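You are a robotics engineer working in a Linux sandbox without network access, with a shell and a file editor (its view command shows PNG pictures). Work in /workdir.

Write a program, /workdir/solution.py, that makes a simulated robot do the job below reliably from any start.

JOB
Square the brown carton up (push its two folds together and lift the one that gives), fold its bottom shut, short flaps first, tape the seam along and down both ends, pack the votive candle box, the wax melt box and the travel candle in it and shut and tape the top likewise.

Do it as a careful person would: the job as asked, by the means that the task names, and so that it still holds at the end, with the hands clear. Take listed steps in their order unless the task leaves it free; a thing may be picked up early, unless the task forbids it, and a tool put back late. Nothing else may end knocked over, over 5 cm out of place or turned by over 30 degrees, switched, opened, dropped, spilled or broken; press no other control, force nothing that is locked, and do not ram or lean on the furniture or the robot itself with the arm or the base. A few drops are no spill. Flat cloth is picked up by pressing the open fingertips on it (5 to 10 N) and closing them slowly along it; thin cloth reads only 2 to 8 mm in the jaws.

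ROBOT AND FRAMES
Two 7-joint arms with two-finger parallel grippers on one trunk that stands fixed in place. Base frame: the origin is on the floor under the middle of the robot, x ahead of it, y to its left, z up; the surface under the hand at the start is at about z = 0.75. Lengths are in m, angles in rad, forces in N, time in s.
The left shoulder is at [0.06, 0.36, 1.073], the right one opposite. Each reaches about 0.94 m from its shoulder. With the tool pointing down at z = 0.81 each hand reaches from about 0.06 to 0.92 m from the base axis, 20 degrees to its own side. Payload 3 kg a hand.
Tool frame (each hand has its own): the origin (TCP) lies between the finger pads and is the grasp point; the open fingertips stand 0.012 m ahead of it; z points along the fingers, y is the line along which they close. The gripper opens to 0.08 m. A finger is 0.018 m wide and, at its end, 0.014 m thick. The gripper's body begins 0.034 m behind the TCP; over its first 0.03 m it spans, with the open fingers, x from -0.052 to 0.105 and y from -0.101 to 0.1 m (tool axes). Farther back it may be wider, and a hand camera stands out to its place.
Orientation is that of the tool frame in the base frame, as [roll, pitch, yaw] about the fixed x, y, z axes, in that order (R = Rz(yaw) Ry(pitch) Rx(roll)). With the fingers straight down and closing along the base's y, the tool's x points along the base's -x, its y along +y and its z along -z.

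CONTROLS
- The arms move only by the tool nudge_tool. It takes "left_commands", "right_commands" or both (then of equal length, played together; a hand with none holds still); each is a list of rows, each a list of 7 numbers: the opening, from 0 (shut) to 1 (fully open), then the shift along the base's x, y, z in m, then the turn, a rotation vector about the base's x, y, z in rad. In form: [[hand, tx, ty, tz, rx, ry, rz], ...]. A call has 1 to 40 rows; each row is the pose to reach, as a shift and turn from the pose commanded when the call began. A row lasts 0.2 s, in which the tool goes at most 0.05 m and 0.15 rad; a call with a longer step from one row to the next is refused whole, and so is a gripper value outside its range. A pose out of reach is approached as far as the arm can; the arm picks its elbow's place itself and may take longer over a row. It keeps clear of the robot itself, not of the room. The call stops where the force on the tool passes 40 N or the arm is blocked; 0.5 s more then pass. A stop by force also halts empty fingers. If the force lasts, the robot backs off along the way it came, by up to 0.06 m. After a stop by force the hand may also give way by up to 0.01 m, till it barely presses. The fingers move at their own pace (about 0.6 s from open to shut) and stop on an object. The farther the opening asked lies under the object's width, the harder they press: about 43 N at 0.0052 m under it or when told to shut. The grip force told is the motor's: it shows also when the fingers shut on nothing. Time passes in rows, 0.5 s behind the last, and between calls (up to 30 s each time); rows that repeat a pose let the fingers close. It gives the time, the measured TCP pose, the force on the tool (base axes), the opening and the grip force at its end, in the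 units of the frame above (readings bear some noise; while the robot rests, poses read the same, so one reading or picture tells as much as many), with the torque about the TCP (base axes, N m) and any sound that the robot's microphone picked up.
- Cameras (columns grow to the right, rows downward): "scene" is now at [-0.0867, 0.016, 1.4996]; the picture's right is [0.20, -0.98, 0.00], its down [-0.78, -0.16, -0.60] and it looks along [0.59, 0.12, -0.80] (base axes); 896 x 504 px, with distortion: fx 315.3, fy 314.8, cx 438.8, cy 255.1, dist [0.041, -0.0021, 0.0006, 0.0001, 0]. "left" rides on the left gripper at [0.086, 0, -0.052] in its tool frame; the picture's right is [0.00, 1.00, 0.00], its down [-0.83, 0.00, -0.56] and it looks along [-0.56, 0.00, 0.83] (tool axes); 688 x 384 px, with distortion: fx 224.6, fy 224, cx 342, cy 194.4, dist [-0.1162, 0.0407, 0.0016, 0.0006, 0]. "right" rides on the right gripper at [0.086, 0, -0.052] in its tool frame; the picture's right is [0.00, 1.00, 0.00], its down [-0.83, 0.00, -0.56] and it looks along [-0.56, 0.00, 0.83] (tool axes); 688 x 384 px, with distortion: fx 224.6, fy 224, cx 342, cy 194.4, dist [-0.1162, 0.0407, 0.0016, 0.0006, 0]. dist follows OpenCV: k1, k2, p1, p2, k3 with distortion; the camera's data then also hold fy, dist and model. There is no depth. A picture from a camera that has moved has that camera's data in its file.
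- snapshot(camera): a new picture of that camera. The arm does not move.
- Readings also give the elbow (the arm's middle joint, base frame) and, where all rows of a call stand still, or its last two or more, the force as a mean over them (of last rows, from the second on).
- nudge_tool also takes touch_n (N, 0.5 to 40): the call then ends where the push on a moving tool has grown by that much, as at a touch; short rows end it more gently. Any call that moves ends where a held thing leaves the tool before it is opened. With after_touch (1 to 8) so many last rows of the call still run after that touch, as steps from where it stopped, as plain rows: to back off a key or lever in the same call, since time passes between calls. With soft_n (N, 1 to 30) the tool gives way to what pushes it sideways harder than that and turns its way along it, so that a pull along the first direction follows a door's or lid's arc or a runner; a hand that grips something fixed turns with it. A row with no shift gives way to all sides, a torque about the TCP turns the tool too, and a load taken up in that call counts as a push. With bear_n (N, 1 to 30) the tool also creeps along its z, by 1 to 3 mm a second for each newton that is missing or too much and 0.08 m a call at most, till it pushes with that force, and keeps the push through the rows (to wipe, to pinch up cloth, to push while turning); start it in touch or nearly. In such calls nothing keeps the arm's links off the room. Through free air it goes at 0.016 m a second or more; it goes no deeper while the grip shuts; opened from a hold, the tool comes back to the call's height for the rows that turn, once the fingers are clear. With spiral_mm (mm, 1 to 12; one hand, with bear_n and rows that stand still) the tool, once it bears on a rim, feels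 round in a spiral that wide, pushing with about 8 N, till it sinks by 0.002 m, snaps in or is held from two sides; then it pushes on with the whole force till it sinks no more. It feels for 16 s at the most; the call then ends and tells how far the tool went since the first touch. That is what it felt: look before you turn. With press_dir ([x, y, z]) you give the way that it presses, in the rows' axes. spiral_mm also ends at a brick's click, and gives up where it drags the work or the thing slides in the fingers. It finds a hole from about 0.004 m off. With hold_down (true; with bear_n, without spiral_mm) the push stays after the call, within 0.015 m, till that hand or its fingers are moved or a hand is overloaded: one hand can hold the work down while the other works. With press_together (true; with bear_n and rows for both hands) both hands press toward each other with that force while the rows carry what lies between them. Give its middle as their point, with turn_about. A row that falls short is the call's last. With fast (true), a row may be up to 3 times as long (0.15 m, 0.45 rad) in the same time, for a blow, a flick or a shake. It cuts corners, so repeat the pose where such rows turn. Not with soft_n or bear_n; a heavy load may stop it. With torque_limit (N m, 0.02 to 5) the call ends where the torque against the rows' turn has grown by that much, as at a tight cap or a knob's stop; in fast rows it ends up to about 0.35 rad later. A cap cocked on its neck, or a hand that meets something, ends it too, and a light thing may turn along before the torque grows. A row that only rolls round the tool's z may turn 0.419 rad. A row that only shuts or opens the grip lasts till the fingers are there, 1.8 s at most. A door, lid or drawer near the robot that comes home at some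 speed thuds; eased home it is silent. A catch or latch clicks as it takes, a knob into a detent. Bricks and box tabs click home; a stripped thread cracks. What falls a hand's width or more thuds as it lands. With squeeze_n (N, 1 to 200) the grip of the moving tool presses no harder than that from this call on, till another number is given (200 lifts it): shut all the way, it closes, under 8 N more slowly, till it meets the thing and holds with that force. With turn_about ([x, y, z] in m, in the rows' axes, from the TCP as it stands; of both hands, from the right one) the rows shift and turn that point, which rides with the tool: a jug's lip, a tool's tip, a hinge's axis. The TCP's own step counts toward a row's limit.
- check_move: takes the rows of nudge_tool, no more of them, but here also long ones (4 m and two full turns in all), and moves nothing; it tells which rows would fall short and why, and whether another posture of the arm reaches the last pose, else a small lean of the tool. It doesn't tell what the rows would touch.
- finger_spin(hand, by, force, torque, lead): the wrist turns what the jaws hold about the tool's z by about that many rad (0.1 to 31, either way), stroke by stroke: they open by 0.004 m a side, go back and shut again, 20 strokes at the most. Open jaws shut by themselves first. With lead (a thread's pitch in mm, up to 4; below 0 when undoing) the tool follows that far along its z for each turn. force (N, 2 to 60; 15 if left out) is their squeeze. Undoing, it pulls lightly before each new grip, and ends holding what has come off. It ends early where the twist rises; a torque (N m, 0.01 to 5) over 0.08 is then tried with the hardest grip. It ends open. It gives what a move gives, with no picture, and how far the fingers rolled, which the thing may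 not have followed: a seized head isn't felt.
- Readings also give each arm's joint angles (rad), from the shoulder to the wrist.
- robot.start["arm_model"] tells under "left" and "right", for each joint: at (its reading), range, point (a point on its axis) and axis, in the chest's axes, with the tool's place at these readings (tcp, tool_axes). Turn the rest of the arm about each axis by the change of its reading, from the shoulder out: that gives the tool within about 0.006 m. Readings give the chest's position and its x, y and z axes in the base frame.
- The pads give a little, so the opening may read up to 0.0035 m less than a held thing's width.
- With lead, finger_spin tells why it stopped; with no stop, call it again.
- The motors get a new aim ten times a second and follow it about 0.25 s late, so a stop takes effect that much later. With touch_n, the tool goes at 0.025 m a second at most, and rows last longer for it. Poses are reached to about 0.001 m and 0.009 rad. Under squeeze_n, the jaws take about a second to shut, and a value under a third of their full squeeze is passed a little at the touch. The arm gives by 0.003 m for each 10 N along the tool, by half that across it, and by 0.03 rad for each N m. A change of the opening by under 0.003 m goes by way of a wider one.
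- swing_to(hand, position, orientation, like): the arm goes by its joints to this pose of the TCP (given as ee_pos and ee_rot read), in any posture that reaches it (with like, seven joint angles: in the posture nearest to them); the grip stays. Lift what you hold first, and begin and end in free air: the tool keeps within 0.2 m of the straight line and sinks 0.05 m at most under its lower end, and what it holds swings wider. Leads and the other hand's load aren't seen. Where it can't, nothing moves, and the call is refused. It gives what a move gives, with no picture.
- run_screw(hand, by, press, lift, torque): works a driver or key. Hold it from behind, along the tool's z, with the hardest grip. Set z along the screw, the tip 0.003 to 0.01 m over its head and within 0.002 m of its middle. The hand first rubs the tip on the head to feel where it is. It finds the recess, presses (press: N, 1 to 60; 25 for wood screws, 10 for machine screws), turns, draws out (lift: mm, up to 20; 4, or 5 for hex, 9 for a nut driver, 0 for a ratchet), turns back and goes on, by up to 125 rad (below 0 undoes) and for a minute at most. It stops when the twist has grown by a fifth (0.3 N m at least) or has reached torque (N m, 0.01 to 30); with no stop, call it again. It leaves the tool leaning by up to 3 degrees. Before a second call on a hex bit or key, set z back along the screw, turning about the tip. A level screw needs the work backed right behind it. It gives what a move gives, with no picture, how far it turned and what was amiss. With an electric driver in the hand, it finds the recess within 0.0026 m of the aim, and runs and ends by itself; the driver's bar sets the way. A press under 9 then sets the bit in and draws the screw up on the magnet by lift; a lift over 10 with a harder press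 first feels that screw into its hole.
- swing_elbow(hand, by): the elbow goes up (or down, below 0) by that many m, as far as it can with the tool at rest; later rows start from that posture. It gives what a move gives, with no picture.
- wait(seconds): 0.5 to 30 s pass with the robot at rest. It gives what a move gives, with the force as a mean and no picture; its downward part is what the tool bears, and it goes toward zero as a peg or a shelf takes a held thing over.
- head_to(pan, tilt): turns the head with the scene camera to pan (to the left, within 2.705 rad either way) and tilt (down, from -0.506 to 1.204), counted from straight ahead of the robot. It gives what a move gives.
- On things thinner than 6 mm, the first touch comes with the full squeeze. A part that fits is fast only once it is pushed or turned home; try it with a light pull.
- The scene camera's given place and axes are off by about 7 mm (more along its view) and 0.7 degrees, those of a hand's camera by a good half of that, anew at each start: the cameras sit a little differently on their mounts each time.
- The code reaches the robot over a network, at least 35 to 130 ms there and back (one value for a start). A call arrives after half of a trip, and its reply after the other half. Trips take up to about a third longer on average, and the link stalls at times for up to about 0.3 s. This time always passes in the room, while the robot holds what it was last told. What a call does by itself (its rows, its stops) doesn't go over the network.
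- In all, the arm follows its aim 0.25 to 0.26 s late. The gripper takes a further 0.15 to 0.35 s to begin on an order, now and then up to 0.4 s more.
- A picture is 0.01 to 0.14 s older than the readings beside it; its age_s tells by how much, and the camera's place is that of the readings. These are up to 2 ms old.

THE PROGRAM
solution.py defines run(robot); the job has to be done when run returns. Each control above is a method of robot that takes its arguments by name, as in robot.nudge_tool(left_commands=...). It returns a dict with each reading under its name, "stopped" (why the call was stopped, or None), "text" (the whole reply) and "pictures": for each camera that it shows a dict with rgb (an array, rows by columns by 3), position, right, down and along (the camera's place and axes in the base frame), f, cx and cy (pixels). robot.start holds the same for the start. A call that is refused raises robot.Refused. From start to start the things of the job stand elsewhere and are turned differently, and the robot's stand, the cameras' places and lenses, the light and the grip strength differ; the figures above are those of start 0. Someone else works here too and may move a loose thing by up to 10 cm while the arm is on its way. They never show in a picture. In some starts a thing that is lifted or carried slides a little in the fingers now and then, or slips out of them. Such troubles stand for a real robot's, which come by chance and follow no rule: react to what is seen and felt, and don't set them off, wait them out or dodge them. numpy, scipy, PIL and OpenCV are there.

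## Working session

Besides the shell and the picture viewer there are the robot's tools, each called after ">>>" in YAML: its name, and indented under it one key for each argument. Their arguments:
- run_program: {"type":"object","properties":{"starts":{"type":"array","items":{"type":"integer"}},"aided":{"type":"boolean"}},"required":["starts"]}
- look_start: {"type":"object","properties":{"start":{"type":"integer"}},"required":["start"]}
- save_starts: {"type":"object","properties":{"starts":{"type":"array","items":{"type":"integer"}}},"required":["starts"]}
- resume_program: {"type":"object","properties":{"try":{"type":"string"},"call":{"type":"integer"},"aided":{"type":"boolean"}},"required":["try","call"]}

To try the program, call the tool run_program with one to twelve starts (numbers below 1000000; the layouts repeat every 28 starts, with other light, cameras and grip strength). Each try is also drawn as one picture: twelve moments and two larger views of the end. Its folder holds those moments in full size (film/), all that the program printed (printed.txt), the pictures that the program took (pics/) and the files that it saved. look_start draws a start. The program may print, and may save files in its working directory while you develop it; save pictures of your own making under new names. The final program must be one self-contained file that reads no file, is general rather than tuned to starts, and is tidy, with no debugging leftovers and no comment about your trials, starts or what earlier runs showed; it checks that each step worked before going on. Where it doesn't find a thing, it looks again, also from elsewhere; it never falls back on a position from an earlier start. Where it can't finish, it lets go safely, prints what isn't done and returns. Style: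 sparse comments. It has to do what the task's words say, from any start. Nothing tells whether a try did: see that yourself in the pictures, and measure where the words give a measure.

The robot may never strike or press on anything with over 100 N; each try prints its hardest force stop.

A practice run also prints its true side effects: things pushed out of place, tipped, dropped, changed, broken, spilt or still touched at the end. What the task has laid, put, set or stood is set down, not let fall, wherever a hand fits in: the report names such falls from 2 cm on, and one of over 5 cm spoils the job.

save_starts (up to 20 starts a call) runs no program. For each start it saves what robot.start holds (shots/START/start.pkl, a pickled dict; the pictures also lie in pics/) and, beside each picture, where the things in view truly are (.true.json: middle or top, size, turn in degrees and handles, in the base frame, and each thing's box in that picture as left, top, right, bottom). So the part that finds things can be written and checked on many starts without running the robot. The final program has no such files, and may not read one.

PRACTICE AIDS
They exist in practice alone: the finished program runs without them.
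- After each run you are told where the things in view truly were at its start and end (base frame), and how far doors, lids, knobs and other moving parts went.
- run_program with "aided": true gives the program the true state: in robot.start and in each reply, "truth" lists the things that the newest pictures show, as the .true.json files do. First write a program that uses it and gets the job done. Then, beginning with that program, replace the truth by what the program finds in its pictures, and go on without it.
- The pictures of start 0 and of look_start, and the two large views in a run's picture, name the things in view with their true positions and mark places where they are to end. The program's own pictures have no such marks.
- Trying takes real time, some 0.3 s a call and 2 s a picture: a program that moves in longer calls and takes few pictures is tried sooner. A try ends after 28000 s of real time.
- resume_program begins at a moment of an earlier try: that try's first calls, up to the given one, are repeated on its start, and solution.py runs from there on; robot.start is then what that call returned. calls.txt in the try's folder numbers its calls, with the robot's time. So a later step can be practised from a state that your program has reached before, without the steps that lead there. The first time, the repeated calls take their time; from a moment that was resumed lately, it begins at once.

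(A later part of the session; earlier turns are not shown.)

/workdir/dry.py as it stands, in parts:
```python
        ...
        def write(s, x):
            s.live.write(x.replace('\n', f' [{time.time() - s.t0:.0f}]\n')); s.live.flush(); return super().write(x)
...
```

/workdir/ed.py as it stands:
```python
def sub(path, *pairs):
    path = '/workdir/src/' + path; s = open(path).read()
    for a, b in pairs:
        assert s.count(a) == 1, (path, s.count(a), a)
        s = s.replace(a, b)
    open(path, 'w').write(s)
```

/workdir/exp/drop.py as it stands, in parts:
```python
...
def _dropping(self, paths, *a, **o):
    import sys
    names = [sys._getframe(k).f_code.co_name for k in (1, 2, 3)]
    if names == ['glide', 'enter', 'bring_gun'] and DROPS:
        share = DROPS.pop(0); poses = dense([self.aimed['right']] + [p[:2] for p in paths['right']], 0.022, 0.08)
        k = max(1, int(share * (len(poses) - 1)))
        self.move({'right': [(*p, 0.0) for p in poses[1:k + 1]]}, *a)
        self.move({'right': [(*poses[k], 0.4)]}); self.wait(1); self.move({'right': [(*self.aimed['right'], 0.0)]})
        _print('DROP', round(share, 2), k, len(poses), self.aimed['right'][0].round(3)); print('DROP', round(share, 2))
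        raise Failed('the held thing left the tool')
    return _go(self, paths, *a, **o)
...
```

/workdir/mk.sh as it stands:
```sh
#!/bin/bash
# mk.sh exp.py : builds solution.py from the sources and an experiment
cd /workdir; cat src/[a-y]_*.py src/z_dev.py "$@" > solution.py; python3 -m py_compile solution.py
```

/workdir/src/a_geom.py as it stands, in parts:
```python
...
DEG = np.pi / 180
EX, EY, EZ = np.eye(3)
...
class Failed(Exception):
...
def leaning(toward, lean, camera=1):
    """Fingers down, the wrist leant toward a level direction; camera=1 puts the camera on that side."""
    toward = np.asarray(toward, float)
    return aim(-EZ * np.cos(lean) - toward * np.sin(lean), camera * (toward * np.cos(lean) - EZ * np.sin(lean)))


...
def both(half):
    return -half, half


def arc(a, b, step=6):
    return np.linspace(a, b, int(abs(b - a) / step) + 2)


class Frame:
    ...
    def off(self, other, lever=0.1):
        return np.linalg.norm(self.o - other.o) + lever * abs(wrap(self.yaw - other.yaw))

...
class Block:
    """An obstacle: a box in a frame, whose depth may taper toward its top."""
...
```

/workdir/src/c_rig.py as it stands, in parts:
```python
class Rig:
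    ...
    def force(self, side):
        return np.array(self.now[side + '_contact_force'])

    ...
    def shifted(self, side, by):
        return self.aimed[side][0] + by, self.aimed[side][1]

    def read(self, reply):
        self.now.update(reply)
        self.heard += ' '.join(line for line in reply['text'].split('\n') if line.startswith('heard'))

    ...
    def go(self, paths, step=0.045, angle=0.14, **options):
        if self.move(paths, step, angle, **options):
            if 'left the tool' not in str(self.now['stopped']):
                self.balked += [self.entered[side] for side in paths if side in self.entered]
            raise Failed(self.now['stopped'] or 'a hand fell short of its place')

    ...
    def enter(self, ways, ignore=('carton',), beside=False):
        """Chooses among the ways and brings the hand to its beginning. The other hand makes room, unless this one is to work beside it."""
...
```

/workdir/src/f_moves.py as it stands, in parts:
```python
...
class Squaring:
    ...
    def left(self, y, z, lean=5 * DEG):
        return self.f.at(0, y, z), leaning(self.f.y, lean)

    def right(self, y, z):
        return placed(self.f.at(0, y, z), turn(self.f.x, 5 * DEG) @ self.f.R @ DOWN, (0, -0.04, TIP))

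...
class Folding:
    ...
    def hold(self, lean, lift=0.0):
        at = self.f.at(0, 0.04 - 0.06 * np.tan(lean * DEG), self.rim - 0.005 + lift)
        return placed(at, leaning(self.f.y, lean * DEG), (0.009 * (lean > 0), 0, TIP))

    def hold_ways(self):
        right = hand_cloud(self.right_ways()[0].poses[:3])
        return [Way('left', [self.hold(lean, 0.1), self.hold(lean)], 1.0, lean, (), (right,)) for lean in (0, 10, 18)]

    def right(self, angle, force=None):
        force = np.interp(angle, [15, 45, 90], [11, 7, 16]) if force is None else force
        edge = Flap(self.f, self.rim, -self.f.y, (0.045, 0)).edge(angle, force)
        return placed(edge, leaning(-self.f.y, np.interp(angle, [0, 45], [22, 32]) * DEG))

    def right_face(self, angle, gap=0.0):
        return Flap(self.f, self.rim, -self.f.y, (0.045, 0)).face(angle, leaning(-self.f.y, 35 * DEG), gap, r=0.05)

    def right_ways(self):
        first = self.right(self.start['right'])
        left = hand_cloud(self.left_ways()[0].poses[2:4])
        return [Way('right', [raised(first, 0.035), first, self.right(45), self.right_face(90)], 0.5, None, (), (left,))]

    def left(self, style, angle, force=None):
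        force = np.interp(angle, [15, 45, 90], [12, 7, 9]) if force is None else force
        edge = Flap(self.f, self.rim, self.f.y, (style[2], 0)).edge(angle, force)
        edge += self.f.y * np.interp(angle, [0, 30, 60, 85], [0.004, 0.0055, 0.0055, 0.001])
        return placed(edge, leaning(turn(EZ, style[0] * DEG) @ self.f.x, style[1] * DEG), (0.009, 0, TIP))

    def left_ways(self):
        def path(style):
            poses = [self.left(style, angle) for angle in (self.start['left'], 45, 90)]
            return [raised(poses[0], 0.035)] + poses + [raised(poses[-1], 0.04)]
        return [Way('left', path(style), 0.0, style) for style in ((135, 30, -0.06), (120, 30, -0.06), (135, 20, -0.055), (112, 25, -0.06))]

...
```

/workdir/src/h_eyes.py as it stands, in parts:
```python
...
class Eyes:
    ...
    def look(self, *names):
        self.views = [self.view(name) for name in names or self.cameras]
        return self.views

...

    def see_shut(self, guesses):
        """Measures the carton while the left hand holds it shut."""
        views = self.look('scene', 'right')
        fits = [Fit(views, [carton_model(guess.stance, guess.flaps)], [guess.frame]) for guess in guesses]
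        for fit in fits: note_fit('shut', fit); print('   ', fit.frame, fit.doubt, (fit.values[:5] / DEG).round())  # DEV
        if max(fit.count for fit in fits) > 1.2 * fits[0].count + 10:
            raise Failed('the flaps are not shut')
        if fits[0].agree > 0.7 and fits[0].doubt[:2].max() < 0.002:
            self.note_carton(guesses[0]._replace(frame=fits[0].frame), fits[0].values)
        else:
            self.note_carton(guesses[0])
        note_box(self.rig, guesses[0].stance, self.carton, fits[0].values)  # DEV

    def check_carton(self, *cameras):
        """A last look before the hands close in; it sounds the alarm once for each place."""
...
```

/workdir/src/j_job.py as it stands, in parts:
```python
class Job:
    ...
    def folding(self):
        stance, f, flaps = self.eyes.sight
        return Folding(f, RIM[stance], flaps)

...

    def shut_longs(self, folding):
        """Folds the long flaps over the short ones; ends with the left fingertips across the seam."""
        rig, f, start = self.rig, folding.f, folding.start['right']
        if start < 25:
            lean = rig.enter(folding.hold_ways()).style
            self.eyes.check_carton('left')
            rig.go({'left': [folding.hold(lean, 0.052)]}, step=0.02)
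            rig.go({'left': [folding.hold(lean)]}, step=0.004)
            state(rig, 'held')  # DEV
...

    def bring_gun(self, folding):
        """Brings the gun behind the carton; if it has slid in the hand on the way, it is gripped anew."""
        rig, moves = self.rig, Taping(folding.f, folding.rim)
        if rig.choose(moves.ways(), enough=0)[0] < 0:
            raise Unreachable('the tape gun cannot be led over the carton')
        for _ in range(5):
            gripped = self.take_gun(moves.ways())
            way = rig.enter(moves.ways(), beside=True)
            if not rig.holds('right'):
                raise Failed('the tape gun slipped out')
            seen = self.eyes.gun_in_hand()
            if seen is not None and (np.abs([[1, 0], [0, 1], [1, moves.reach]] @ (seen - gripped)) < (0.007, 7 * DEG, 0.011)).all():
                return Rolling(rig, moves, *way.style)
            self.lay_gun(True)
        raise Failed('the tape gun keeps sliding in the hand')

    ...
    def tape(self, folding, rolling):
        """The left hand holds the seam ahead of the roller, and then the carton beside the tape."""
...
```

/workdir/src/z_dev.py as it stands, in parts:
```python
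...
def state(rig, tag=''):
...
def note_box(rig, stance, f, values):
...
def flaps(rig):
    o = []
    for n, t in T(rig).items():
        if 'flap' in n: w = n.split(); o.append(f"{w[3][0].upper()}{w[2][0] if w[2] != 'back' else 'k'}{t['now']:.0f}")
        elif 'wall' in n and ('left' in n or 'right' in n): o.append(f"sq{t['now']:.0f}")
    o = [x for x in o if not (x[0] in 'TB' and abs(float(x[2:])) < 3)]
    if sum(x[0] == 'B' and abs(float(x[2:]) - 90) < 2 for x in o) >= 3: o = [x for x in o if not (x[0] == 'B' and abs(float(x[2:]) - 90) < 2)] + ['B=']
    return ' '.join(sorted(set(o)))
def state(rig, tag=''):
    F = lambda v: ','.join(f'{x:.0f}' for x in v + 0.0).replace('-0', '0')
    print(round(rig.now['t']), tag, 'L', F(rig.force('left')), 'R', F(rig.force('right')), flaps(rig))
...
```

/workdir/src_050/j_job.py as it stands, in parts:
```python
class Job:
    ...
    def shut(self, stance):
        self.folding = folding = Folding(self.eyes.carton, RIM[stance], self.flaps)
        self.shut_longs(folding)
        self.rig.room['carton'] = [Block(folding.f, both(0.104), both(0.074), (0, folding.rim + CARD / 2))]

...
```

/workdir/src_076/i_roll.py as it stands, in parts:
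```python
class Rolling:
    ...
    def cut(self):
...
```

>>> run_program:
  starts: [0,25,7,16,22,12]
  aided: true

```text
start 0: the program ran to its end; ended at 841 s after 579 calls; force stops 0; side effects: none; picture: runs/079_start0/film.png
truly, at the start (base frame, m): votive candle box middle [0.505, 0.366, 0.77], turned 33.0 degrees; brown carton inside top [0.488, 0.113, 0.823], turned -104.0 degrees; wax melt box middle [0.345, 0.382, 0.764], turned 22.0 degrees; travel candle middle [0.616, 0.303, 0.77], turned -166.0 degrees; brown carton back wall middle [0.495, -0.033, 0.761], turned to 178.0 degrees (shut 90.0, open 0.0); brown carton back top flap middle [0.576, -0.054, 0.761], turned to 0.0 degrees (shut 90.0, open 0.0); brown carton back bottom flap middle [0.414, -0.012, 0.761], turned to 0.0 degrees (shut 90.0, open 0.0); brown carton left wall middle [0.537, 0.132, 0.758], turned to 2.0 degrees (shut 90.0, open 0.0); brown carton front top flap middle [0.61, 0.082, 0.752], turned to 0.0 degrees (shut 90.0, open 0.0); brown carton left top flap middle [0.614, 0.112, 0.758], turned to 0.0 degrees (shut 90.0, open 0.0); brown carton front bottom flap middle [0.448, 0.123, 0.752], turned to 0.0 degrees (shut 90.0, open 0.0); carton leaflet middle [0.758, 0.035, 0.883], turned -92.0 degrees; brown carton left bottom flap middle [0.459, 0.151, 0.758], turned to 0.0 degrees (shut 90.0, open 0.0); red tape gun middle [0.439, -0.211, 0.779], turned -1.0 degrees
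truly, at the end (base frame, m): brown carton middle [0.442, 0.174, 0.8], turned 4.0 degrees; brown carton left top flap middle [0.384, 0.099, 0.844], turned to 89.9 degrees (shut 90.0, open 0.0); brown carton front top flap middle [0.445, 0.138, 0.848], turned to 90.2 degrees (shut 90.0, open 0.0); brown carton back top flap middle [0.456, 0.066, 0.848], turned to 90.1 degrees (shut 90.0, open 0.0); brown carton left wall middle [0.349, 0.096, 0.8], turned to 87.4 degrees (shut 90.0, open 0.0); brown carton right top flap middle [0.516, 0.105, 0.844], turned to 89.9 degrees (shut 90.0, open 0.0); brown carton back wall middle [0.458, 0.031, 0.8], turned to 92.6 degrees (shut 90.0, open 0.0); red tape gun middle [0.442, -0.206, 0.779], turned -1.0 degrees
truly, parts that move: brown carton back wall turns from 90 (shut) to 0 (open) degrees: 178 at the start, 45 to 178 on the way, 92.6 at the end; brown carton back top flap turns from 90 (shut) to 0 (open) degrees: 0 at the start, -93.5 to 90.4 on the way, 90.1 at the end; brown carton back bottom flap turns from 90 (shut) to 0 (open) degrees: 0 at the start, -1.7 to 90.4 on the way, 90 at the end; brown carton left wall turns from 90 (shut) to 0 (open) degrees: 2 at the start, 2 to 135 on the way, 87.4 at the end; brown carton front top flap turns from 90 (shut) to 0 (open) degrees: 0 at the start, -94 to 90.3 on the way, 90.2 at the end; brown carton left top flap turns from 90 (shut) to 0 (open) degrees: 0 at the start, 0 to 102.2 on the way, 89.9 at the end; brown carton front bottom flap turns from 90 (shut) to 0 (open) degrees: 0 at the start, -1.2 to 90.3 on the way, 90 at the end; brown carton left bottom flap turns from 90 (shut) to 0 (open) degrees: 0 at the start, 0 to 104.8 on the way, 89.7 at the end
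  AUDIT 484 left limit 0.32 agility 0.17 ['head -0.010', 'walls -0.010', 'leaflets -0.010', 'votive candle box -0.010', 'wax melt box -0.010
  AUDIT 738 left limit 0.04 agility 0.26 []
  AUDIT 740 left limit 0.04 agility 0.26 []
DONE

start 25: the program ran to its end; ended at 917 s after 604 calls; force stops 1, the hardest at 50 N; side effects: none; picture: runs/079_start25/film.png
truly, at the start (base frame, m): votive candle box middle [0.578, 0.528, 0.77], turned 170.0 degrees; brown carton inside top [0.501, 0.193, 0.823], turned -93.0 degrees; wax melt box middle [0.537, 0.388, 0.764], turned -36.0 degrees; travel candle middle [0.432, 0.36, 0.77], turned -82.0 degrees; brown carton back bottom flap middle [0.452, 0.055, 0.761], turned to 0.0 degrees (shut 90.0, open 0.0); brown carton back wall middle [0.536, 0.051, 0.761], turned to 178.0 degrees (shut 90.0, open 0.0); brown carton back top flap middle [0.619, 0.046, 0.761], turned to 0.0 degrees (shut 90.0, open 0.0); brown carton front bottom flap middle [0.46, 0.195, 0.752], turned to 0.0 degrees (shut 90.0, open 0.0); brown carton left bottom flap middle [0.465, 0.225, 0.758], turned to 0.0 degrees (shut 90.0, open 0.0); brown carton left wall middle [0.545, 0.22, 0.758], turned to 2.0 degrees (shut 90.0, open 0.0); brown carton front top flap middle [0.627, 0.186, 0.752], turned to 0.0 degrees (shut 90.0, open 0.0); brown carton left top flap middle [0.625, 0.216, 0.758], turned to 0.0 degrees (shut 90.0, open 0.0); carton leaflet middle [0.79, 0.2, 0.883], turned -83.0 degrees; red tape gun middle [0.678, -0.185, 0.779], turned -4.0 degrees
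truly, at the end (base frame, m): brown carton middle [0.476, 0.171, 0.8], turned 2.0 degrees; brown carton left top flap middle [0.415, 0.098, 0.844], turned to 89.9 degrees (shut 90.0, open 0.0); brown carton front top flap middle [0.478, 0.135, 0.848], turned to 90.3 degrees (shut 90.0, open 0.0); brown carton back top flap middle [0.484, 0.063, 0.848], turned to 90.1 degrees (shut 90.0, open 0.0); brown carton left wall middle [0.379, 0.095, 0.8], turned to 88.2 degrees (shut 90.0, open 0.0); brown carton right top flap middle [0.547, 0.1, 0.844], turned to 89.9 degrees (shut 90.0, open 0.0); brown carton back wall middle [0.485, 0.027, 0.8], turned to 91.8 degrees (shut 90.0, open 0.0)
truly, parts that move: brown carton back bottom flap turns from 90 (shut) to 0 (open) degrees: 0 at the start, -1.7 to 90.4 on the way, 90 at the end; brown carton back wall turns from 90 (shut) to 0 (open) degrees: 178 at the start, 45 to 178 on the way, 91.8 at the end; brown carton back top flap turns from 90 (shut) to 0 (open) degrees: 0 at the start, -92.9 to 90.4 on the way, 90.1 at the end; brown carton front bottom flap turns from 90 (shut) to 0 (open) degrees: 0 at the start, -1 to 90.3 on the way, 90 at the end; brown carton left bottom flap turns from 90 (shut) to 0 (open) degrees: 0 at the start, 0 to 104.1 on the way, 89.7 at the end; brown carton left wall turns from 90 (shut) to 0 (open) degrees: 2 at the start, 2 to 135 on the way, 88.2 at the end; brown carton front top flap turns from 90 (shut) to 0 (open) degrees: 0 at the start, -93.4 to 90.4 on the way, 90.3 at the end; brown carton left top flap turns from 90 (shut) to 0 (open) degrees: 0 at the start, 0 to 101.8 on the way, 89.9 at the end
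  STOP 233.9 stopped in row 9 (left hand): the force on the tool passed its limit at 50 N (the readings are from after the  [('left', array(
Trouble in seal: stopped in row 9 (left hand): the force on the tool passed its limit at 50 N (the readings are from after the stop); the co
  AUDIT 541 apart -0.004 (12, 12)
  AUDIT 913 apart -0.003 (11, 14)
  TEXT 915 ['right hand out of reach, approached as far as the arm can: row 7 (row 7: the arm would meet the other arm; short by 0.008 m and
  STOP 915.4 None [('left', array([ 0.0009,  0.0003, -0.0023])), ('right', array([-0.0009, -0.0005, -0.009 ]))]
  AUDIT 916 apart -0.004 (11, 14)
  TEXT 917 ['right hand out of reach, approached as far as the arm can: row 2 (row 2: the arm would meet the other arm; short by 0.009 m and
DONE

start 7: the program ran to its end; ended at 841 s after 579 calls; force stops 0; side effects: none; picture: runs/079_start7/film.png
truly, at the start (base frame, m): brown carton middle [0.476, 0.155, 0.752], turned -85.0 degrees; votive candle box middle [0.67, 0.336, 0.77], turned 17.0 degrees; brown carton inside top [0.434, 0.151, 0.823], turned -85.0 degrees; wax melt box middle [0.447, 0.321, 0.764], turned 153.0 degrees; travel candle middle [0.531, 0.444, 0.77], turned 160.0 degrees; brown carton back wall middle [0.488, 0.015, 0.761], turned to 178.0 degrees (shut 90.0, open 0.0); brown carton back bottom flap middle [0.405, 0.008, 0.761], turned to 0.0 degrees (shut 90.0, open 0.0); brown carton back top flap middle [0.572, 0.022, 0.761], turned to 0.0 degrees (shut 90.0, open 0.0); brown carton left wall middle [0.474, 0.185, 0.758], turned to 2.0 degrees (shut 90.0, open 0.0); brown carton front bottom flap middle [0.393, 0.148, 0.752], turned to 0.0 degrees (shut 90.0, open 0.0);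 brown carton front top flap middle [0.56, 0.162, 0.752], turned to 0.0 degrees (shut 90.0, open 0.0); brown carton left bottom flap middle [0.394, 0.178, 0.758], turned to 0.0 degrees (shut 90.0, open 0.0); brown carton left top flap middle [0.553, 0.191, 0.758], turned to 0.0 degrees (shut 90.0, open 0.0); red tape gun middle [0.655, -0.218, 0.779], turned 0.0 degrees; carton leaflet middle [0.834, 0.085, 0.883], turned -90.0 degrees
truly, at the end (base frame, m): brown carton middle [0.521, 0.013, 0.8], turned -178.0 degrees; red tape gun middle [0.658, -0.218, 0.779], turned 0.0 degrees; brown carton back top flap middle [0.511, 0.12, 0.848], turned to 90.2 degrees (shut 90.0, open 0.0); brown carton right top flap middle [0.449, 0.083, 0.844], turned to 89.9 degrees (shut 90.0, open 0.0); brown carton back wall middle [0.509, 0.156, 0.8], turned to 92.7 degrees (shut 90.0, open 0.0); brown carton left top flap middle [0.581, 0.085, 0.844], turned to 89.9 degrees (shut 90.0, open 0.0); brown carton front top flap middle [0.52, 0.048, 0.848], turned to 90.2 degrees (shut 90.0, open 0.0); advent candle middle [0.605, -0.465, 0.808], turned 90.0 degrees; advent candle middle [0.55, -0.465, 0.808], turned 90.0 degrees; brown carton right wall middle [0.413, 0.08, 0.8], turned to 87.3 degrees (shut 90.0, open 0.0); advent candle middle [0.495, -0.465, 0.808], turned 90.0 degrees; candle block middle [0.55, -0.465, 0.765], turned -90.0 degrees; brown carton left wall middle [0.617, 0.088, 0.8], turned to 87.3 degrees (shut 90.0, open 0.0); carton leaflet middle [0.834, 0.085, 0.883], turned -90.0 degrees
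truly, parts that move: brown carton back wall turns from 90 (shut) to 0 (open) degrees: 178 at the start, 45 to 178 on the way, 92.7 at the end; brown carton back bottom flap turns from 90 (shut) to 0 (open) degrees: 0 at the start, -1.5 to 90.3 on the way, 90 at the end; brown carton back top flap turns from 90 (shut) to 0 (open) degrees: 0 at the start, -93.1 to 90.3 on the way, 90.2 at the end; brown carton left wall turns from 90 (shut) to 0 (open) degrees: 2 at the start, 2 to 135 on the way, 87.3 at the end; brown carton front bottom flap turns from 90 (shut) to 0 (open) degrees: 0 at the start, -1.7 to 90.4 on the way, 90 at the end; brown carton front top flap turns from 90 (shut) to 0 (open) degrees: 0 at the start, -92.2 to 90.4 on the way, 90.2 at the end; brown carton left bottom flap turns from 90 (shut) to 0 (open) degrees: 0 at the start, 0 to 104.7 on the way, 89.7 at the end; brown carton left top flap turns from 90 (shut) to 0 (open) degrees: 0 at the start, 0 to 101 on the way, 89.9 at the end
  recover 801 (0.5185, -0.2362, 336.3) False
  STOP 783.2 stopped in row 1 (right hand): the held thing left the tool; the commanded pose is now the measured one [('right', array([0.043
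Trouble in lay_gun: the tape gun slipped out
DONE

start 16: the program ran to its end; ended at 997 s after 636 calls; force stops 0; side effects: none; picture: runs/079_start16/film.png
truly, at the start (base frame, m): brown carton middle [0.532, 0.153, 0.752], turned -105.0 degrees; votive candle box middle [0.551, 0.367, 0.77], turned 45.0 degrees; brown carton inside top [0.491, 0.164, 0.823], turned -105.0 degrees; wax melt box middle [0.437, 0.369, 0.764], turned 66.0 degrees; travel candle middle [0.693, 0.33, 0.77], turned -25.0 degrees; brown carton back top flap middle [0.575, -0.004, 0.761], turned to 0.0 degrees (shut 90.0, open 0.0); brown carton front top flap middle [0.613, 0.131, 0.752], turned to 0.0 degrees (shut 90.0, open 0.0); brown carton left top flap middle [0.617, 0.161, 0.758], turned to 0.0 degrees (shut 90.0, open 0.0); brown carton back wall middle [0.495, 0.018, 0.761], turned to 178.0 degrees (shut 90.0, open 0.0); carton leaflet middle [0.875, 0.114, 0.883], turned -93.0 degrees; brown carton left wall middle [0.54, 0.182, 0.758], turned to 2.0 degrees (shut 90.0, open 0.0); brown carton back bottom flap middle [0.414, 0.041, 0.761], turned to 0.0 degrees (shut 90.0, open 0.0); brown carton front bottom flap middle [0.451, 0.176, 0.752], turned to 0.0 degrees (shut 90.0, open 0.0); brown carton left bottom flap middle [0.463, 0.204, 0.758], turned to 0.0 degrees (shut 90.0, open 0.0); red tape gun middle [0.597, -0.261, 0.779], turned -16.0 degrees
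truly, at the end (base frame, m): brown carton middle [0.521, 0.017, 0.8], turned -177.0 degrees; brown carton right top flap middle [0.448, 0.086, 0.844], turned to 89.8 degrees (shut 90.0, open 0.0); brown carton back top flap middle [0.509, 0.124, 0.848], turned to 90.1 degrees (shut 90.0, open 0.0); brown carton front top flap middle [0.519, 0.052, 0.848], turned to 90.1 degrees (shut 90.0, open 0.0); brown carton right wall middle [0.412, 0.083, 0.8], turned to 87.3 degrees (shut 90.0, open 0.0); brown carton left top flap middle [0.58, 0.09, 0.844], turned to 89.8 degrees (shut 90.0, open 0.0); brown carton back wall middle [0.507, 0.16, 0.8], turned to 92.7 degrees (shut 90.0, open 0.0)
truly, parts that move: brown carton back top flap turns from 90 (shut) to 0 (open) degrees: 0 at the start, -93.6 to 90.3 on the way, 90.1 at the end; brown carton front top flap turns from 90 (shut) to 0 (open) degrees: 0 at the start, -92.4 to 90.4 on the way, 90.1 at the end; brown carton left top flap turns from 90 (shut) to 0 (open) degrees: 0 at the start, -0.3 to 103.6 on the way, 89.8 at the end; brown carton back wall turns from 90 (shut) to 0 (open) degrees: 178 at the start, 45 to 178 on the way, 92.7 at the end; brown carton left wall turns from 90 (shut) to 0 (open) degrees: 2 at the start, 2 to 135 on the way, 87.3 at the end; brown carton back bottom flap turns from 90 (shut) to 0 (open) degrees: 0 at the start, -1.3 to 90.3 on the way, 90 at the end; brown carton front bottom flap turns from 90 (shut) to 0 (open) degrees: 0 at the start, -1.8 to 90.4 on the way, 90 at the end; brown carton left bottom flap turns from 90 (shut) to 0 (open) degrees: 0 at the start, 0 to 106.2 on the way, 89.7 at the end
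DONE

start 22: the program ran to its end; ended at 1115 s after 718 calls; force stops 1, the hardest at 40 N; side effects: none; picture: runs/079_start22/film.png
truly, at the start (base frame, m): votive candle box middle [0.784, -0.136, 0.77], turned 22.0 degrees; brown carton inside top [0.665, -0.315, 0.823], turned -120.0 degrees; wax melt box middle [0.709, -0.086, 0.764], turned -138.0 degrees; travel candle middle [0.863, -0.048, 0.77], turned 47.0 degrees; brown carton back bottom flap middle [0.558, -0.415, 0.761], turned to 0.0 degrees (shut 90.0, open 0.0); brown carton right bottom flap middle [0.547, -0.443, 0.754], turned to -0.0 degrees (shut 90.0, open 0.0); red tape gun middle [0.434, -0.565, 0.779], turned -28.0 degrees; brown carton front bottom flap middle [0.629, -0.294, 0.752], turned to 0.0 degrees (shut 90.0, open 0.0); brown carton back wall middle [0.631, -0.457, 0.761], turned to 178.0 degrees (shut 90.0, open 0.0); brown carton left bottom flap middle [0.647, -0.27, 0.758], turned to 0.0 degrees (shut 90.0, open 0.0); brown carton left wall middle [0.716, -0.31, 0.758], turned to 2.0 degrees (shut 90.0, open 0.0); brown carton back top flap middle [0.703, -0.499, 0.761], turned to 0.0 degrees (shut 90.0, open 0.0)
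truly, at the end (base frame, m): brown carton middle [0.611, -0.377, 0.8], turned -161.0 degrees; brown carton right top flap middle [0.522, -0.33, 0.844], turned to 89.8 degrees (shut 90.0, open 0.0); brown carton back top flap middle [0.571, -0.277, 0.848], turned to 90.2 degrees (shut 90.0, open 0.0); brown carton front top flap middle [0.6, -0.343, 0.848], turned to 90.2 degrees (shut 90.0, open 0.0); brown carton right wall middle [0.488, -0.342, 0.8], turned to 87.3 degrees (shut 90.0, open 0.0); brown carton left top flap middle [0.648, -0.29, 0.844], turned to 89.8 degrees (shut 90.0, open 0.0); brown carton back wall middle [0.559, -0.243, 0.8], turned to 92.7 degrees (shut 90.0, open 0.0); red tape gun middle [0.434, -0.563, 0.779], turned -28.0 degrees
truly, parts that move: brown carton back bottom flap turns from 90 (shut) to 0 (open) degrees: 0 at the start, -1.5 to 90.3 on the way, 90 at the end; brown carton right bottom flap turns from 90 (shut) to 0 (open) degrees: -0 at the start, -0 to 106.1 on the way, 89.7 at the end; brown carton front bottom flap turns from 90 (shut) to 0 (open) degrees: 0 at the start, -1.8 to 90.4 on the way, 90 at the end; brown carton back wall turns from 90 (shut) to 0 (open) degrees: 178 at the start, 45 to 178 on the way, 92.7 at the end; brown carton left bottom flap turns from 90 (shut) to 0 (open) degrees: 0 at the start, 0 to 105.3 on the way, 89.7 at the end; brown carton left wall turns from 90 (shut) to 0 (open) degrees: 2 at the start, 2 to 135 on the way, 87.3 at the end; brown carton back top flap turns from 90 (shut) to 0 (open) degrees: 0 at the start, -91.1 to 90.3 on the way, 90.2 at the end; brown carton left top flap turns from 90 (shut) to 0 (open) degrees: 0 at the start, 0 to 102.6 on the way, 89.8 at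 the end
  STOP 55.2 stopped in row 2 (right hand): the held thing left the tool; the commanded pose is now the measured one [('right', array([ 0.000
Trouble in square: stopped in row 2 (right hand): the held thing left the tool; the commanded pose is now the measured one
  STOP 173.2 stopped in row 8 (left hand): the force on the tool passed its limit at 40 N (the readings are from after the  [('left', array(
Trouble in square: stopped in row 8 (left hand): the force on the tool passed its limit at 40 N (the readings are from after the stop); the 
  AUDIT 348 apart -0.002 (40, 30)
Trouble in pack: there is no room for a hand
DONE

start 12: the program ran to its end; ended at 959 s after 640 calls; force stops 0; side effects: none; picture: runs/079_start12/film.png
truly, at the start (base frame, m): votive candle box middle [0.391, 0.373, 0.77], turned 87.0 degrees; brown carton inside top [0.521, 0.225, 0.823], turned -115.0 degrees; wax melt box middle [0.457, 0.522, 0.764], turned 69.0 degrees; travel candle middle [0.657, 0.455, 0.77], turned 174.0 degrees; brown carton back wall middle [0.5, 0.081, 0.761], turned to 178.0 degrees (shut 90.0, open 0.0); brown carton back bottom flap middle [0.424, 0.117, 0.761], turned to 0.0 degrees (shut 90.0, open 0.0); brown carton back top flap middle [0.576, 0.045, 0.761], turned to 0.0 degrees (shut 90.0, open 0.0); red tape gun middle [0.484, -0.12, 0.779], turned 6.0 degrees; brown carton front bottom flap middle [0.484, 0.243, 0.752], turned to 0.0 degrees (shut 90.0, open 0.0); brown carton left wall middle [0.572, 0.235, 0.758], turned to 2.0 degrees (shut 90.0, open 0.0); brown carton front top flap middle [0.635, 0.172, 0.752], turned to 0.0 degrees (shut 90.0, open 0.0); brown carton left bottom flap middle [0.5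, 0.269, 0.758], turned to 0.0 degrees (shut 90.0, open 0.0); brown carton left top flap middle [0.645, 0.2, 0.758], turned to 0.0 degrees (shut 90.0, open 0.0); carton leaflet middle [0.808, 0.204, 0.883], turned -91.0 degrees
truly, at the end (base frame, m): brown carton middle [0.474, 0.16, 0.8], turned 3.0 degrees; brown carton left top flap middle [0.415, 0.087, 0.844], turned to 89.9 degrees (shut 90.0, open 0.0); brown carton front top flap middle [0.476, 0.124, 0.848], turned to 90.2 degrees (shut 90.0, open 0.0); brown carton back top flap middle [0.486, 0.052, 0.848], turned to 90.1 degrees (shut 90.0, open 0.0); brown carton left wall middle [0.379, 0.083, 0.8], turned to 87.3 degrees (shut 90.0, open 0.0); brown carton back wall middle [0.487, 0.017, 0.8], turned to 92.7 degrees (shut 90.0, open 0.0); brown carton right wall middle [0.583, 0.093, 0.8], turned to 87.3 degrees (shut 90.0, open 0.0); red tape gun middle [0.502, -0.116, 0.779], turned 6.0 degrees
truly, parts that move: brown carton back wall turns from 90 (shut) to 0 (open) degrees: 178 at the start, 45 to 178 on the way, 92.7 at the end; brown carton back bottom flap turns from 90 (shut) to 0 (open) degrees: 0 at the start, -1.7 to 90.4 on the way, 90 at the end; brown carton back top flap turns from 90 (shut) to 0 (open) degrees: 0 at the start, -92 to 90.4 on the way, 90.1 at the end; brown carton front bottom flap turns from 90 (shut) to 0 (open) degrees: 0 at the start, -0.7 to 90.3 on the way, 90 at the end; brown carton left wall turns from 90 (shut) to 0 (open) degrees: 2 at the start, 2 to 135 on the way, 87.3 at the end; brown carton front top flap turns from 90 (shut) to 0 (open) degrees: 0 at the start, -93.5 to 90.4 on the way, 90.2 at the end; brown carton left bottom flap turns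 from 90 (shut) to 0 (open) degrees: 0 at the start, 0 to 104.3 on the way, 89.7 at the end; brown carton left top flap turns from 90 (shut) to 0 (open) degrees: 0 at the start, 0 to 100.6 on the way, 89.9 at the end
DONE
```

```bash
cd /workdir && grep -B12 -A6 "STOP 233.9" runs/079_start25/log.txt | cut -c1-330; echo; sed -n 8,48p runs/079_start22/log.txt | cut -c1-200; grep -B6 -A8 "no room for a hand" runs/079_start22/log.txt | cut -c1-200
```

```text
174 on short L 0,2,5 R 0,1,1 sq85 @2,0,0.3
178 short L -1,1,2 R 1,0,0 Bl104 sq87 @4,-3,-0.0
183 on short L 0,1,6 R 0,-1,0 Bl53 sq87 @4,-2,-0.3
188 short L 2,1,5 R -1,0,0 Bl62 Br106 sq88 @3,2,-0.0
== 9review call 98 t 190
192 SEE inverted (0.4813, 0.1011, 2.8) err -2,-0,0.2 v 3 -3 2 50 50 [inve n237 a0.93 f0.42] Bl53 Br53 sq87
== 10seal call 103 t 192
  vacant 0.002
199 held L 0,1,6 R 0,0,1 Bl91 Br91 sq87 @12,1,-1.4
210 right 45 L 1,-3,3 R 1,2,15 Bk43 Bl91 Br92 sq87 @12,-0,-1.7
220 right shut L 0,0,-1 R 0,-2,8 B= sq87 @15,-18,-13.5
232 left 62 L -3,0,4 R 4,-2,7 B= Bf62 sq87 @18,-19,-14.1
  STOP 233.9 stopped in row 9 (left hand): the force on the tool passed its limit at 50 N (the readings are from after the  [('left', array([0.0008, 0.0062, 0.03  ]))]
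Trouble in seal: stopped in row 9 (left hand): the force on the tool passed its limit at 50 N (the readings are from after the stop); the commanded pose is now the measured one
  RETRY 234 seal:2204 shut_longs:2194 _dropping:2648 go:375 
== 11review call 129 t 237
243 SEE inverted (0.4940, 0.0784, -9.0) err -1,0,0.0 v 1 38 52 50 48 [inve n292 a0.93 f0.57; inve n237 a0.89 f0.45; inve n217 a0.92 f0.39] Bf35 Bk50 Bl87 Br87 sq90
== 12seal call 136 t 243
249 right 45 L 0,0,0 R 0,0,1 Bf35 Bk54 Bl87 Br87 sq90 @1,-0,-0.0

mounts [ 5  1 13 -5 15 11] [ 3  2  9  1  6 -4] [ 0 -4  1  4  6 -5]
== 1plan call 5 t 9
site (0.5850, -0.3050, 16.9) turning (0.5850, -0.3050, 16.9)
== 2square call 5 t 9
flat (0.6662, -0.3963, -30.1) to (0.6193, -0.2632, 8.0)
park votive candle box (0.7843, -0.1344, 22.2) (0.4133, -0.3929, 22.2)
48 SEE voti (0.7818, -0.1358, 22.2) err -2,0,0.2 [voti n92 a1.00 f1.00]
53 picked votive candle box 0.0455 right [0 0 0] L -1,-1,0 R 0,0,0 sq2 @-0,-0,0.1
  STOP 55.2 stopped in row 2 (right hand): the held thing left the tool; the commanded pose is now the measured one [('right', array([ 0.0006, -0.0007, -0.0003]))]
Trouble in square: stopped in row 2 (right hand): the held thing left the tool; the commanded pose is now the measured one
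  RETRY 55 square:2059 lay_flat:2027 clear:2017 park:2410 move_goods:2386 _dropping:2648 go:375 
== 3review call 19 t 60
  LOW 62 left -0.11 [ 1.5 -0.1  2.7 12.7  2.   1.4 16.2]
62 SEE flat (0.6667, -0.3951, -30.1) err 1,1,-0.1 v [flat n384 a0.92 f0.91] sq2
62 SEE voti (0.7843, -0.1334, 22.9) err 1,2,0.9 [voti n70 a0.90 f0.88]
== 4square call 23 t 62
flat (0.6667, -0.3951, -30.1) to (0.6193, -0.2632, 8.0)
park votive candle box (0.7843, -0.1334, 22.9) (0.4133, -0.3929, 22.9)
79 SEE voti (0.7813, -0.1344, 22.3) err -2,1,0.3 [voti n91 a1.00 f1.00]
85 picked votive candle box 0.0456 right [0 0 0] L 0,0,0 R 0,-1,0 sq2 @-1,-1,0.1
98 SEE voti (0.4129, -0.3916, 22.9) err -2,0,-0.1 [voti n89 a0.99 f0.99]
park wax melt box (0.7098, -0.0844, 42.4) (0.7527, -0.0535, -45.3)
101 SEE wax  (0.7076, -0.0860, 42.4) err -1,0,0.4 [wax  n90 a1.00 f1.00]
106 picked wax melt box 0.0493 right [0 0 0] L 0,-1,0 R 0,0,0 sq2 @-1,-1,0.1
118 SEE wax  (0.7524, -0.0522, -45.0) err -2,2,-0.0 [wax  n89 a1.00 f1.00]
  LOW 122 left -0.07 [ 1.5 -0.1  2.7 12.6  2.   1.4 17.6]
122 SEE flat (0.6663, -0.3952, -30.2) err 0,1,-0.1 v [flat n433 a0.92 f0.92] sq2
  vacant 0.000
146 dragged L 2,-2,9 R 1,-2,4 sq2 @-43,136,36.8
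156 SEE flat (0.6222, -0.2571, 6.2) err 1,1,-0.3 v [flat n420 a0.92 f0.66] sq2
  vacant 0.000
171 pushed -0.1703 0.1993 L -4,20,4 R 2,-19,0 sq2 @1,-1,-0.1
  STOP 173.2 stopped in row 8 (left hand): the force on the tool passed its limit at 40 N (the readings are from after the  [('left', array([ 0.0008,  0.0222, -0.0035])), ('right', array([-0.0007,  0.
Trouble in square: stopped in row 8 (left hand): the force on the tool passed its limit at 40 N (the readings are from after the stop); the commanded pose is now the measured one
  RETRY 173 square:2076 _dropping:2648 go:375 
== 5review call 92 t 178
182 SEE flat (0.6247, -0.2762, 5.9) err 0,1,-0.4 v [tube n32 a0.59 f0.07; flat n467 a0.93 f0.72] sq2
== 6square call 97 t 182
flat (0.6247, -0.2762, 5.9) to (0.6247, -0.2762, 5.9)
186 SEE flat (0.6247, -0.2757, 5.9) err 0,1,-0.4 v [flat n437 a0.91 f0.69] sq2
  vacant 0.000
  vacant 0.007
676 lowered 0.0066 0.0456 L 0,1,1 R -1,-1,13 B= Tf-74 Tk-71 sq87 @-0,-0,-0.2
  packed share 0.14
== 24pack call 426 t 682
688 SEE wax  (0.7526, -0.0526, -45.1) err -1,1,-0.1 [wax  n112 a0.99 f0.99]
693 SEE wax  (0.7028, -0.0836, -41.8) err -1,2,0.2 [wax  n88 a0.95 f0.75]
Trouble in pack: there is no room for a hand
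  RETRY 693 pack:2440 move_goods:2382 pick:2364 enter:480 
== 25review call 442 t 697
705 SEE upright (0.5836, -0.3063, 15.7) err 1,0,0.3 v -2 -45 -44 0 -1 [upri n272 a0.91 f0.62] B= Tf-46 Tk-46 sq87
== 26plan call 447 t 705
site (0.5850, -0.3050, 16.9) turning (0.5925, -0.2609, 6.9)
== 27pack call 447 t 705
park wax melt box (0.7028, -0.0836, -41.8) (0.7103, -0.0676, -45.3)
732 SEE wax  (0.7023, -0.0838, -41.5) err -2,2,0.5 [wax  n120 a0.98 f0.98]
```

```bash
cd /workdir && sed -i "s/for k in (1, 2, 3)\]/for k in (1, 3, 4)]/" exp/drop.py && python - <<'EOF'
from ed import sub
sub('h_eyes.py', ('''    def see_shut(self, guesses):
        """Measures the carton while the left hand holds it shut."""
        views = self.look('scene', 'right')
''', '''    def see_held(self, guesses, free):
        """Measures the carton, which should look like the first guess, while one hand holds flaps shut."""
        views = self.look('scene', free)
'''), ("        note_box(self.rig, guesses[0].stance, self.carton, fits[0].values)  # DEV\n", "        note_box(self.rig, guesses[0].stance, self.carton, fits[0].values)  # DEV\n        return self.carton\n"))
s = open('src/j_job.py').read()
a, b = s.index('    def shut_longs'), s.index('    def bring_gun')
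s = s[:a] + '''    def shut_right(self, folding):
        """Folds the right flap over the short ones, which the left hand keeps down, and holds it shut."""
        rig, f, start = self.rig, folding.f, folding.start['right']
        if start < 25:
            lean = rig.enter(folding.hold_ways()).style
            self.eyes.check_carton('left')
            rig.go({'left': [folding.hold(lean, 0.052)]}, step=0.02)
            rig.go({'left': [folding.hold(lean)]}, step=0.004)
            state(rig, 'held')  # DEV
        rig.enter(folding.right_ways(), beside=start < 25)
        rig.go({'right': [folding.right(start, -9)]}, step=0.01)
        rig.go({'right': [folding.right(a) for a in arc(start, max(45, start))]}, step=0.005)
        state(rig, 'right 45')  # DEV
        if start < 25:
            rig.go({'left': [folding.hold(lean, 0.02)]}, step=0.01)
            rig.go({'left': [(folding.hold(lean, 0.095)[0] + f.y * 0.005, leaning(f.y, max(10, lean) * DEG))]}, step=0.02)
        rig.go({'right': [folding.right(a) for a in arc(max(45, start), 90)]}, step=0.01)
        rig.go({'right': [folding.right(a, 0) for a in arc(90, 45, 12)] + [folding.right_face(45, 0.008)]}, step=0.01)
        rig.go({'right': [folding.right_face(a, -0.002) for a in arc(50, 90)] + [folding.right_face(90, -0.004)]}, step=0.01)
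        state(rig, 'right shut')  # DEV

    def shut_left(self, folding):
        """Folds the left flap in; the fingertips end across the seam and relieve the right hand."""
        rig, start = self.rig, folding.start['left']
        style = rig.enter(folding.left_ways(), beside=True).style
        f = self.eyes.see_held([self.eyes.sight._replace(flaps=(start, 90, 90, 90))], 'left')
        if f.off(folding.f, 0.06) > 0.012:
            folding.f = f
            style = rig.enter(folding.left_ways(), beside=True).style
        rig.go({'left': [folding.left(style, start, -9)]}, step=0.01)
        rig.go({'left': [folding.left(style, a) for a in arc(start, max(62, start))]}, step=0.005)
        state(rig, 'left 62')  # DEV
        if rig.force('left')[2] < 1.2 and start < 40:
            raise Failed('the left flap slipped off the fingertips')
        rig.go({'left': [folding.left(style, a) for a in arc(max(62, start), 90)] + [(*folding.left(style, 90), 0.22)] * 3}, step=0.005)
        rig.go({'left': [folding.left(style, 90, 20)], 'right': [rig.shifted('right', 0.008 * EZ)]}, step=0.002)
        rig.go({'right': [rig.shifted('right', 0.016 * EZ), rig.shifted('right', 0.12 * EZ - 0.1 * f.y)]})
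        state(rig, 'seam held')  # DEV
        if rig.force('left')[2] < 3:
            raise Failed('the left hand is not on the seam')

    def seal(self):
        sight, folding, self.shifted = self.eyes.sight, self.folding(), False
        self.outcomes = [sight._replace(flaps=(left, right, 50, 50)) for left, right in ((45, 45), (sight.flaps[0], 45))]
        self.shut_right(folding)
        self.shut_left(folding)
        self.outcomes = [guess._replace(frame=self.eyes.carton) for guess in [sight._replace(flaps=(90, 90, 90, 90))] + self.outcomes]
        folding.f = self.eyes.see_held(self.outcomes, 'right')
        self.rig.room['carton'] = [Block(folding.f, both(0.13), both(0.095), (0, folding.rim + 0.02))]
        self.tape(folding, self.bring_gun(folding))
        self.cut.add(sight.stance)

''' + s[b:]
open('src/j_job.py', 'w').write(s)
EOF
grep -h "right shut" runs/07[0-9]*/log.txt | sed 's/.*@//' | tr '\n' ' ' | cut -c1-1500; ./mk.sh exp/drop.py
```

```text
-1,2,0.7 2,1,0.2 4,-0,-0.3 -1,1,0.0 1,1,-0.8 -2,-1,0.1 9,3,-0.1 1,3,0.3 1,3,0.4 2,1,0.1 -1,1,0.0 -1,1,0.4 -0,2,0.8 0,2,1.3 1,4,0.8 2,2,-0.4 1,2,0.3 1,3,3.0 1,3,2.2 2,3,2.8 -2,2,0.8 10,2,-1.7 1,-2,-0.2 -2,1,0.4 9,1,-0.6 -1,0,-0.1 -1,-0,0.6 0,2,1.0 -10,2,1.1 -0,1,0.5 -5,1,1.1 9,2,-1.0 -0,2,0.2 1,3,0.1 -1,1,0.3 -3,2,0.6 0,2,0.6 1,0,3.0 -4,3,0.5 -2,2,0.3 9,4,-0.8 0,2,0.6 10,1,-0.0 0,3,0.9 8,1,-2.0 2,3,-0.2 2,4,0.0 1,3,0.3 2,3,0.2 2,3,-0.2 0,5,0.2 -0,1,0.2 -0,0,0.6 -2,2,0.1 -1,2,0.9 8,-0,-0.7 3,-0,-0.3 10,3,-0.2 0,-0,0.4 15,-18,-13.5 4,3,0.2 1,1,-0.1 3,3,0.0 0,1,0.4 
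```

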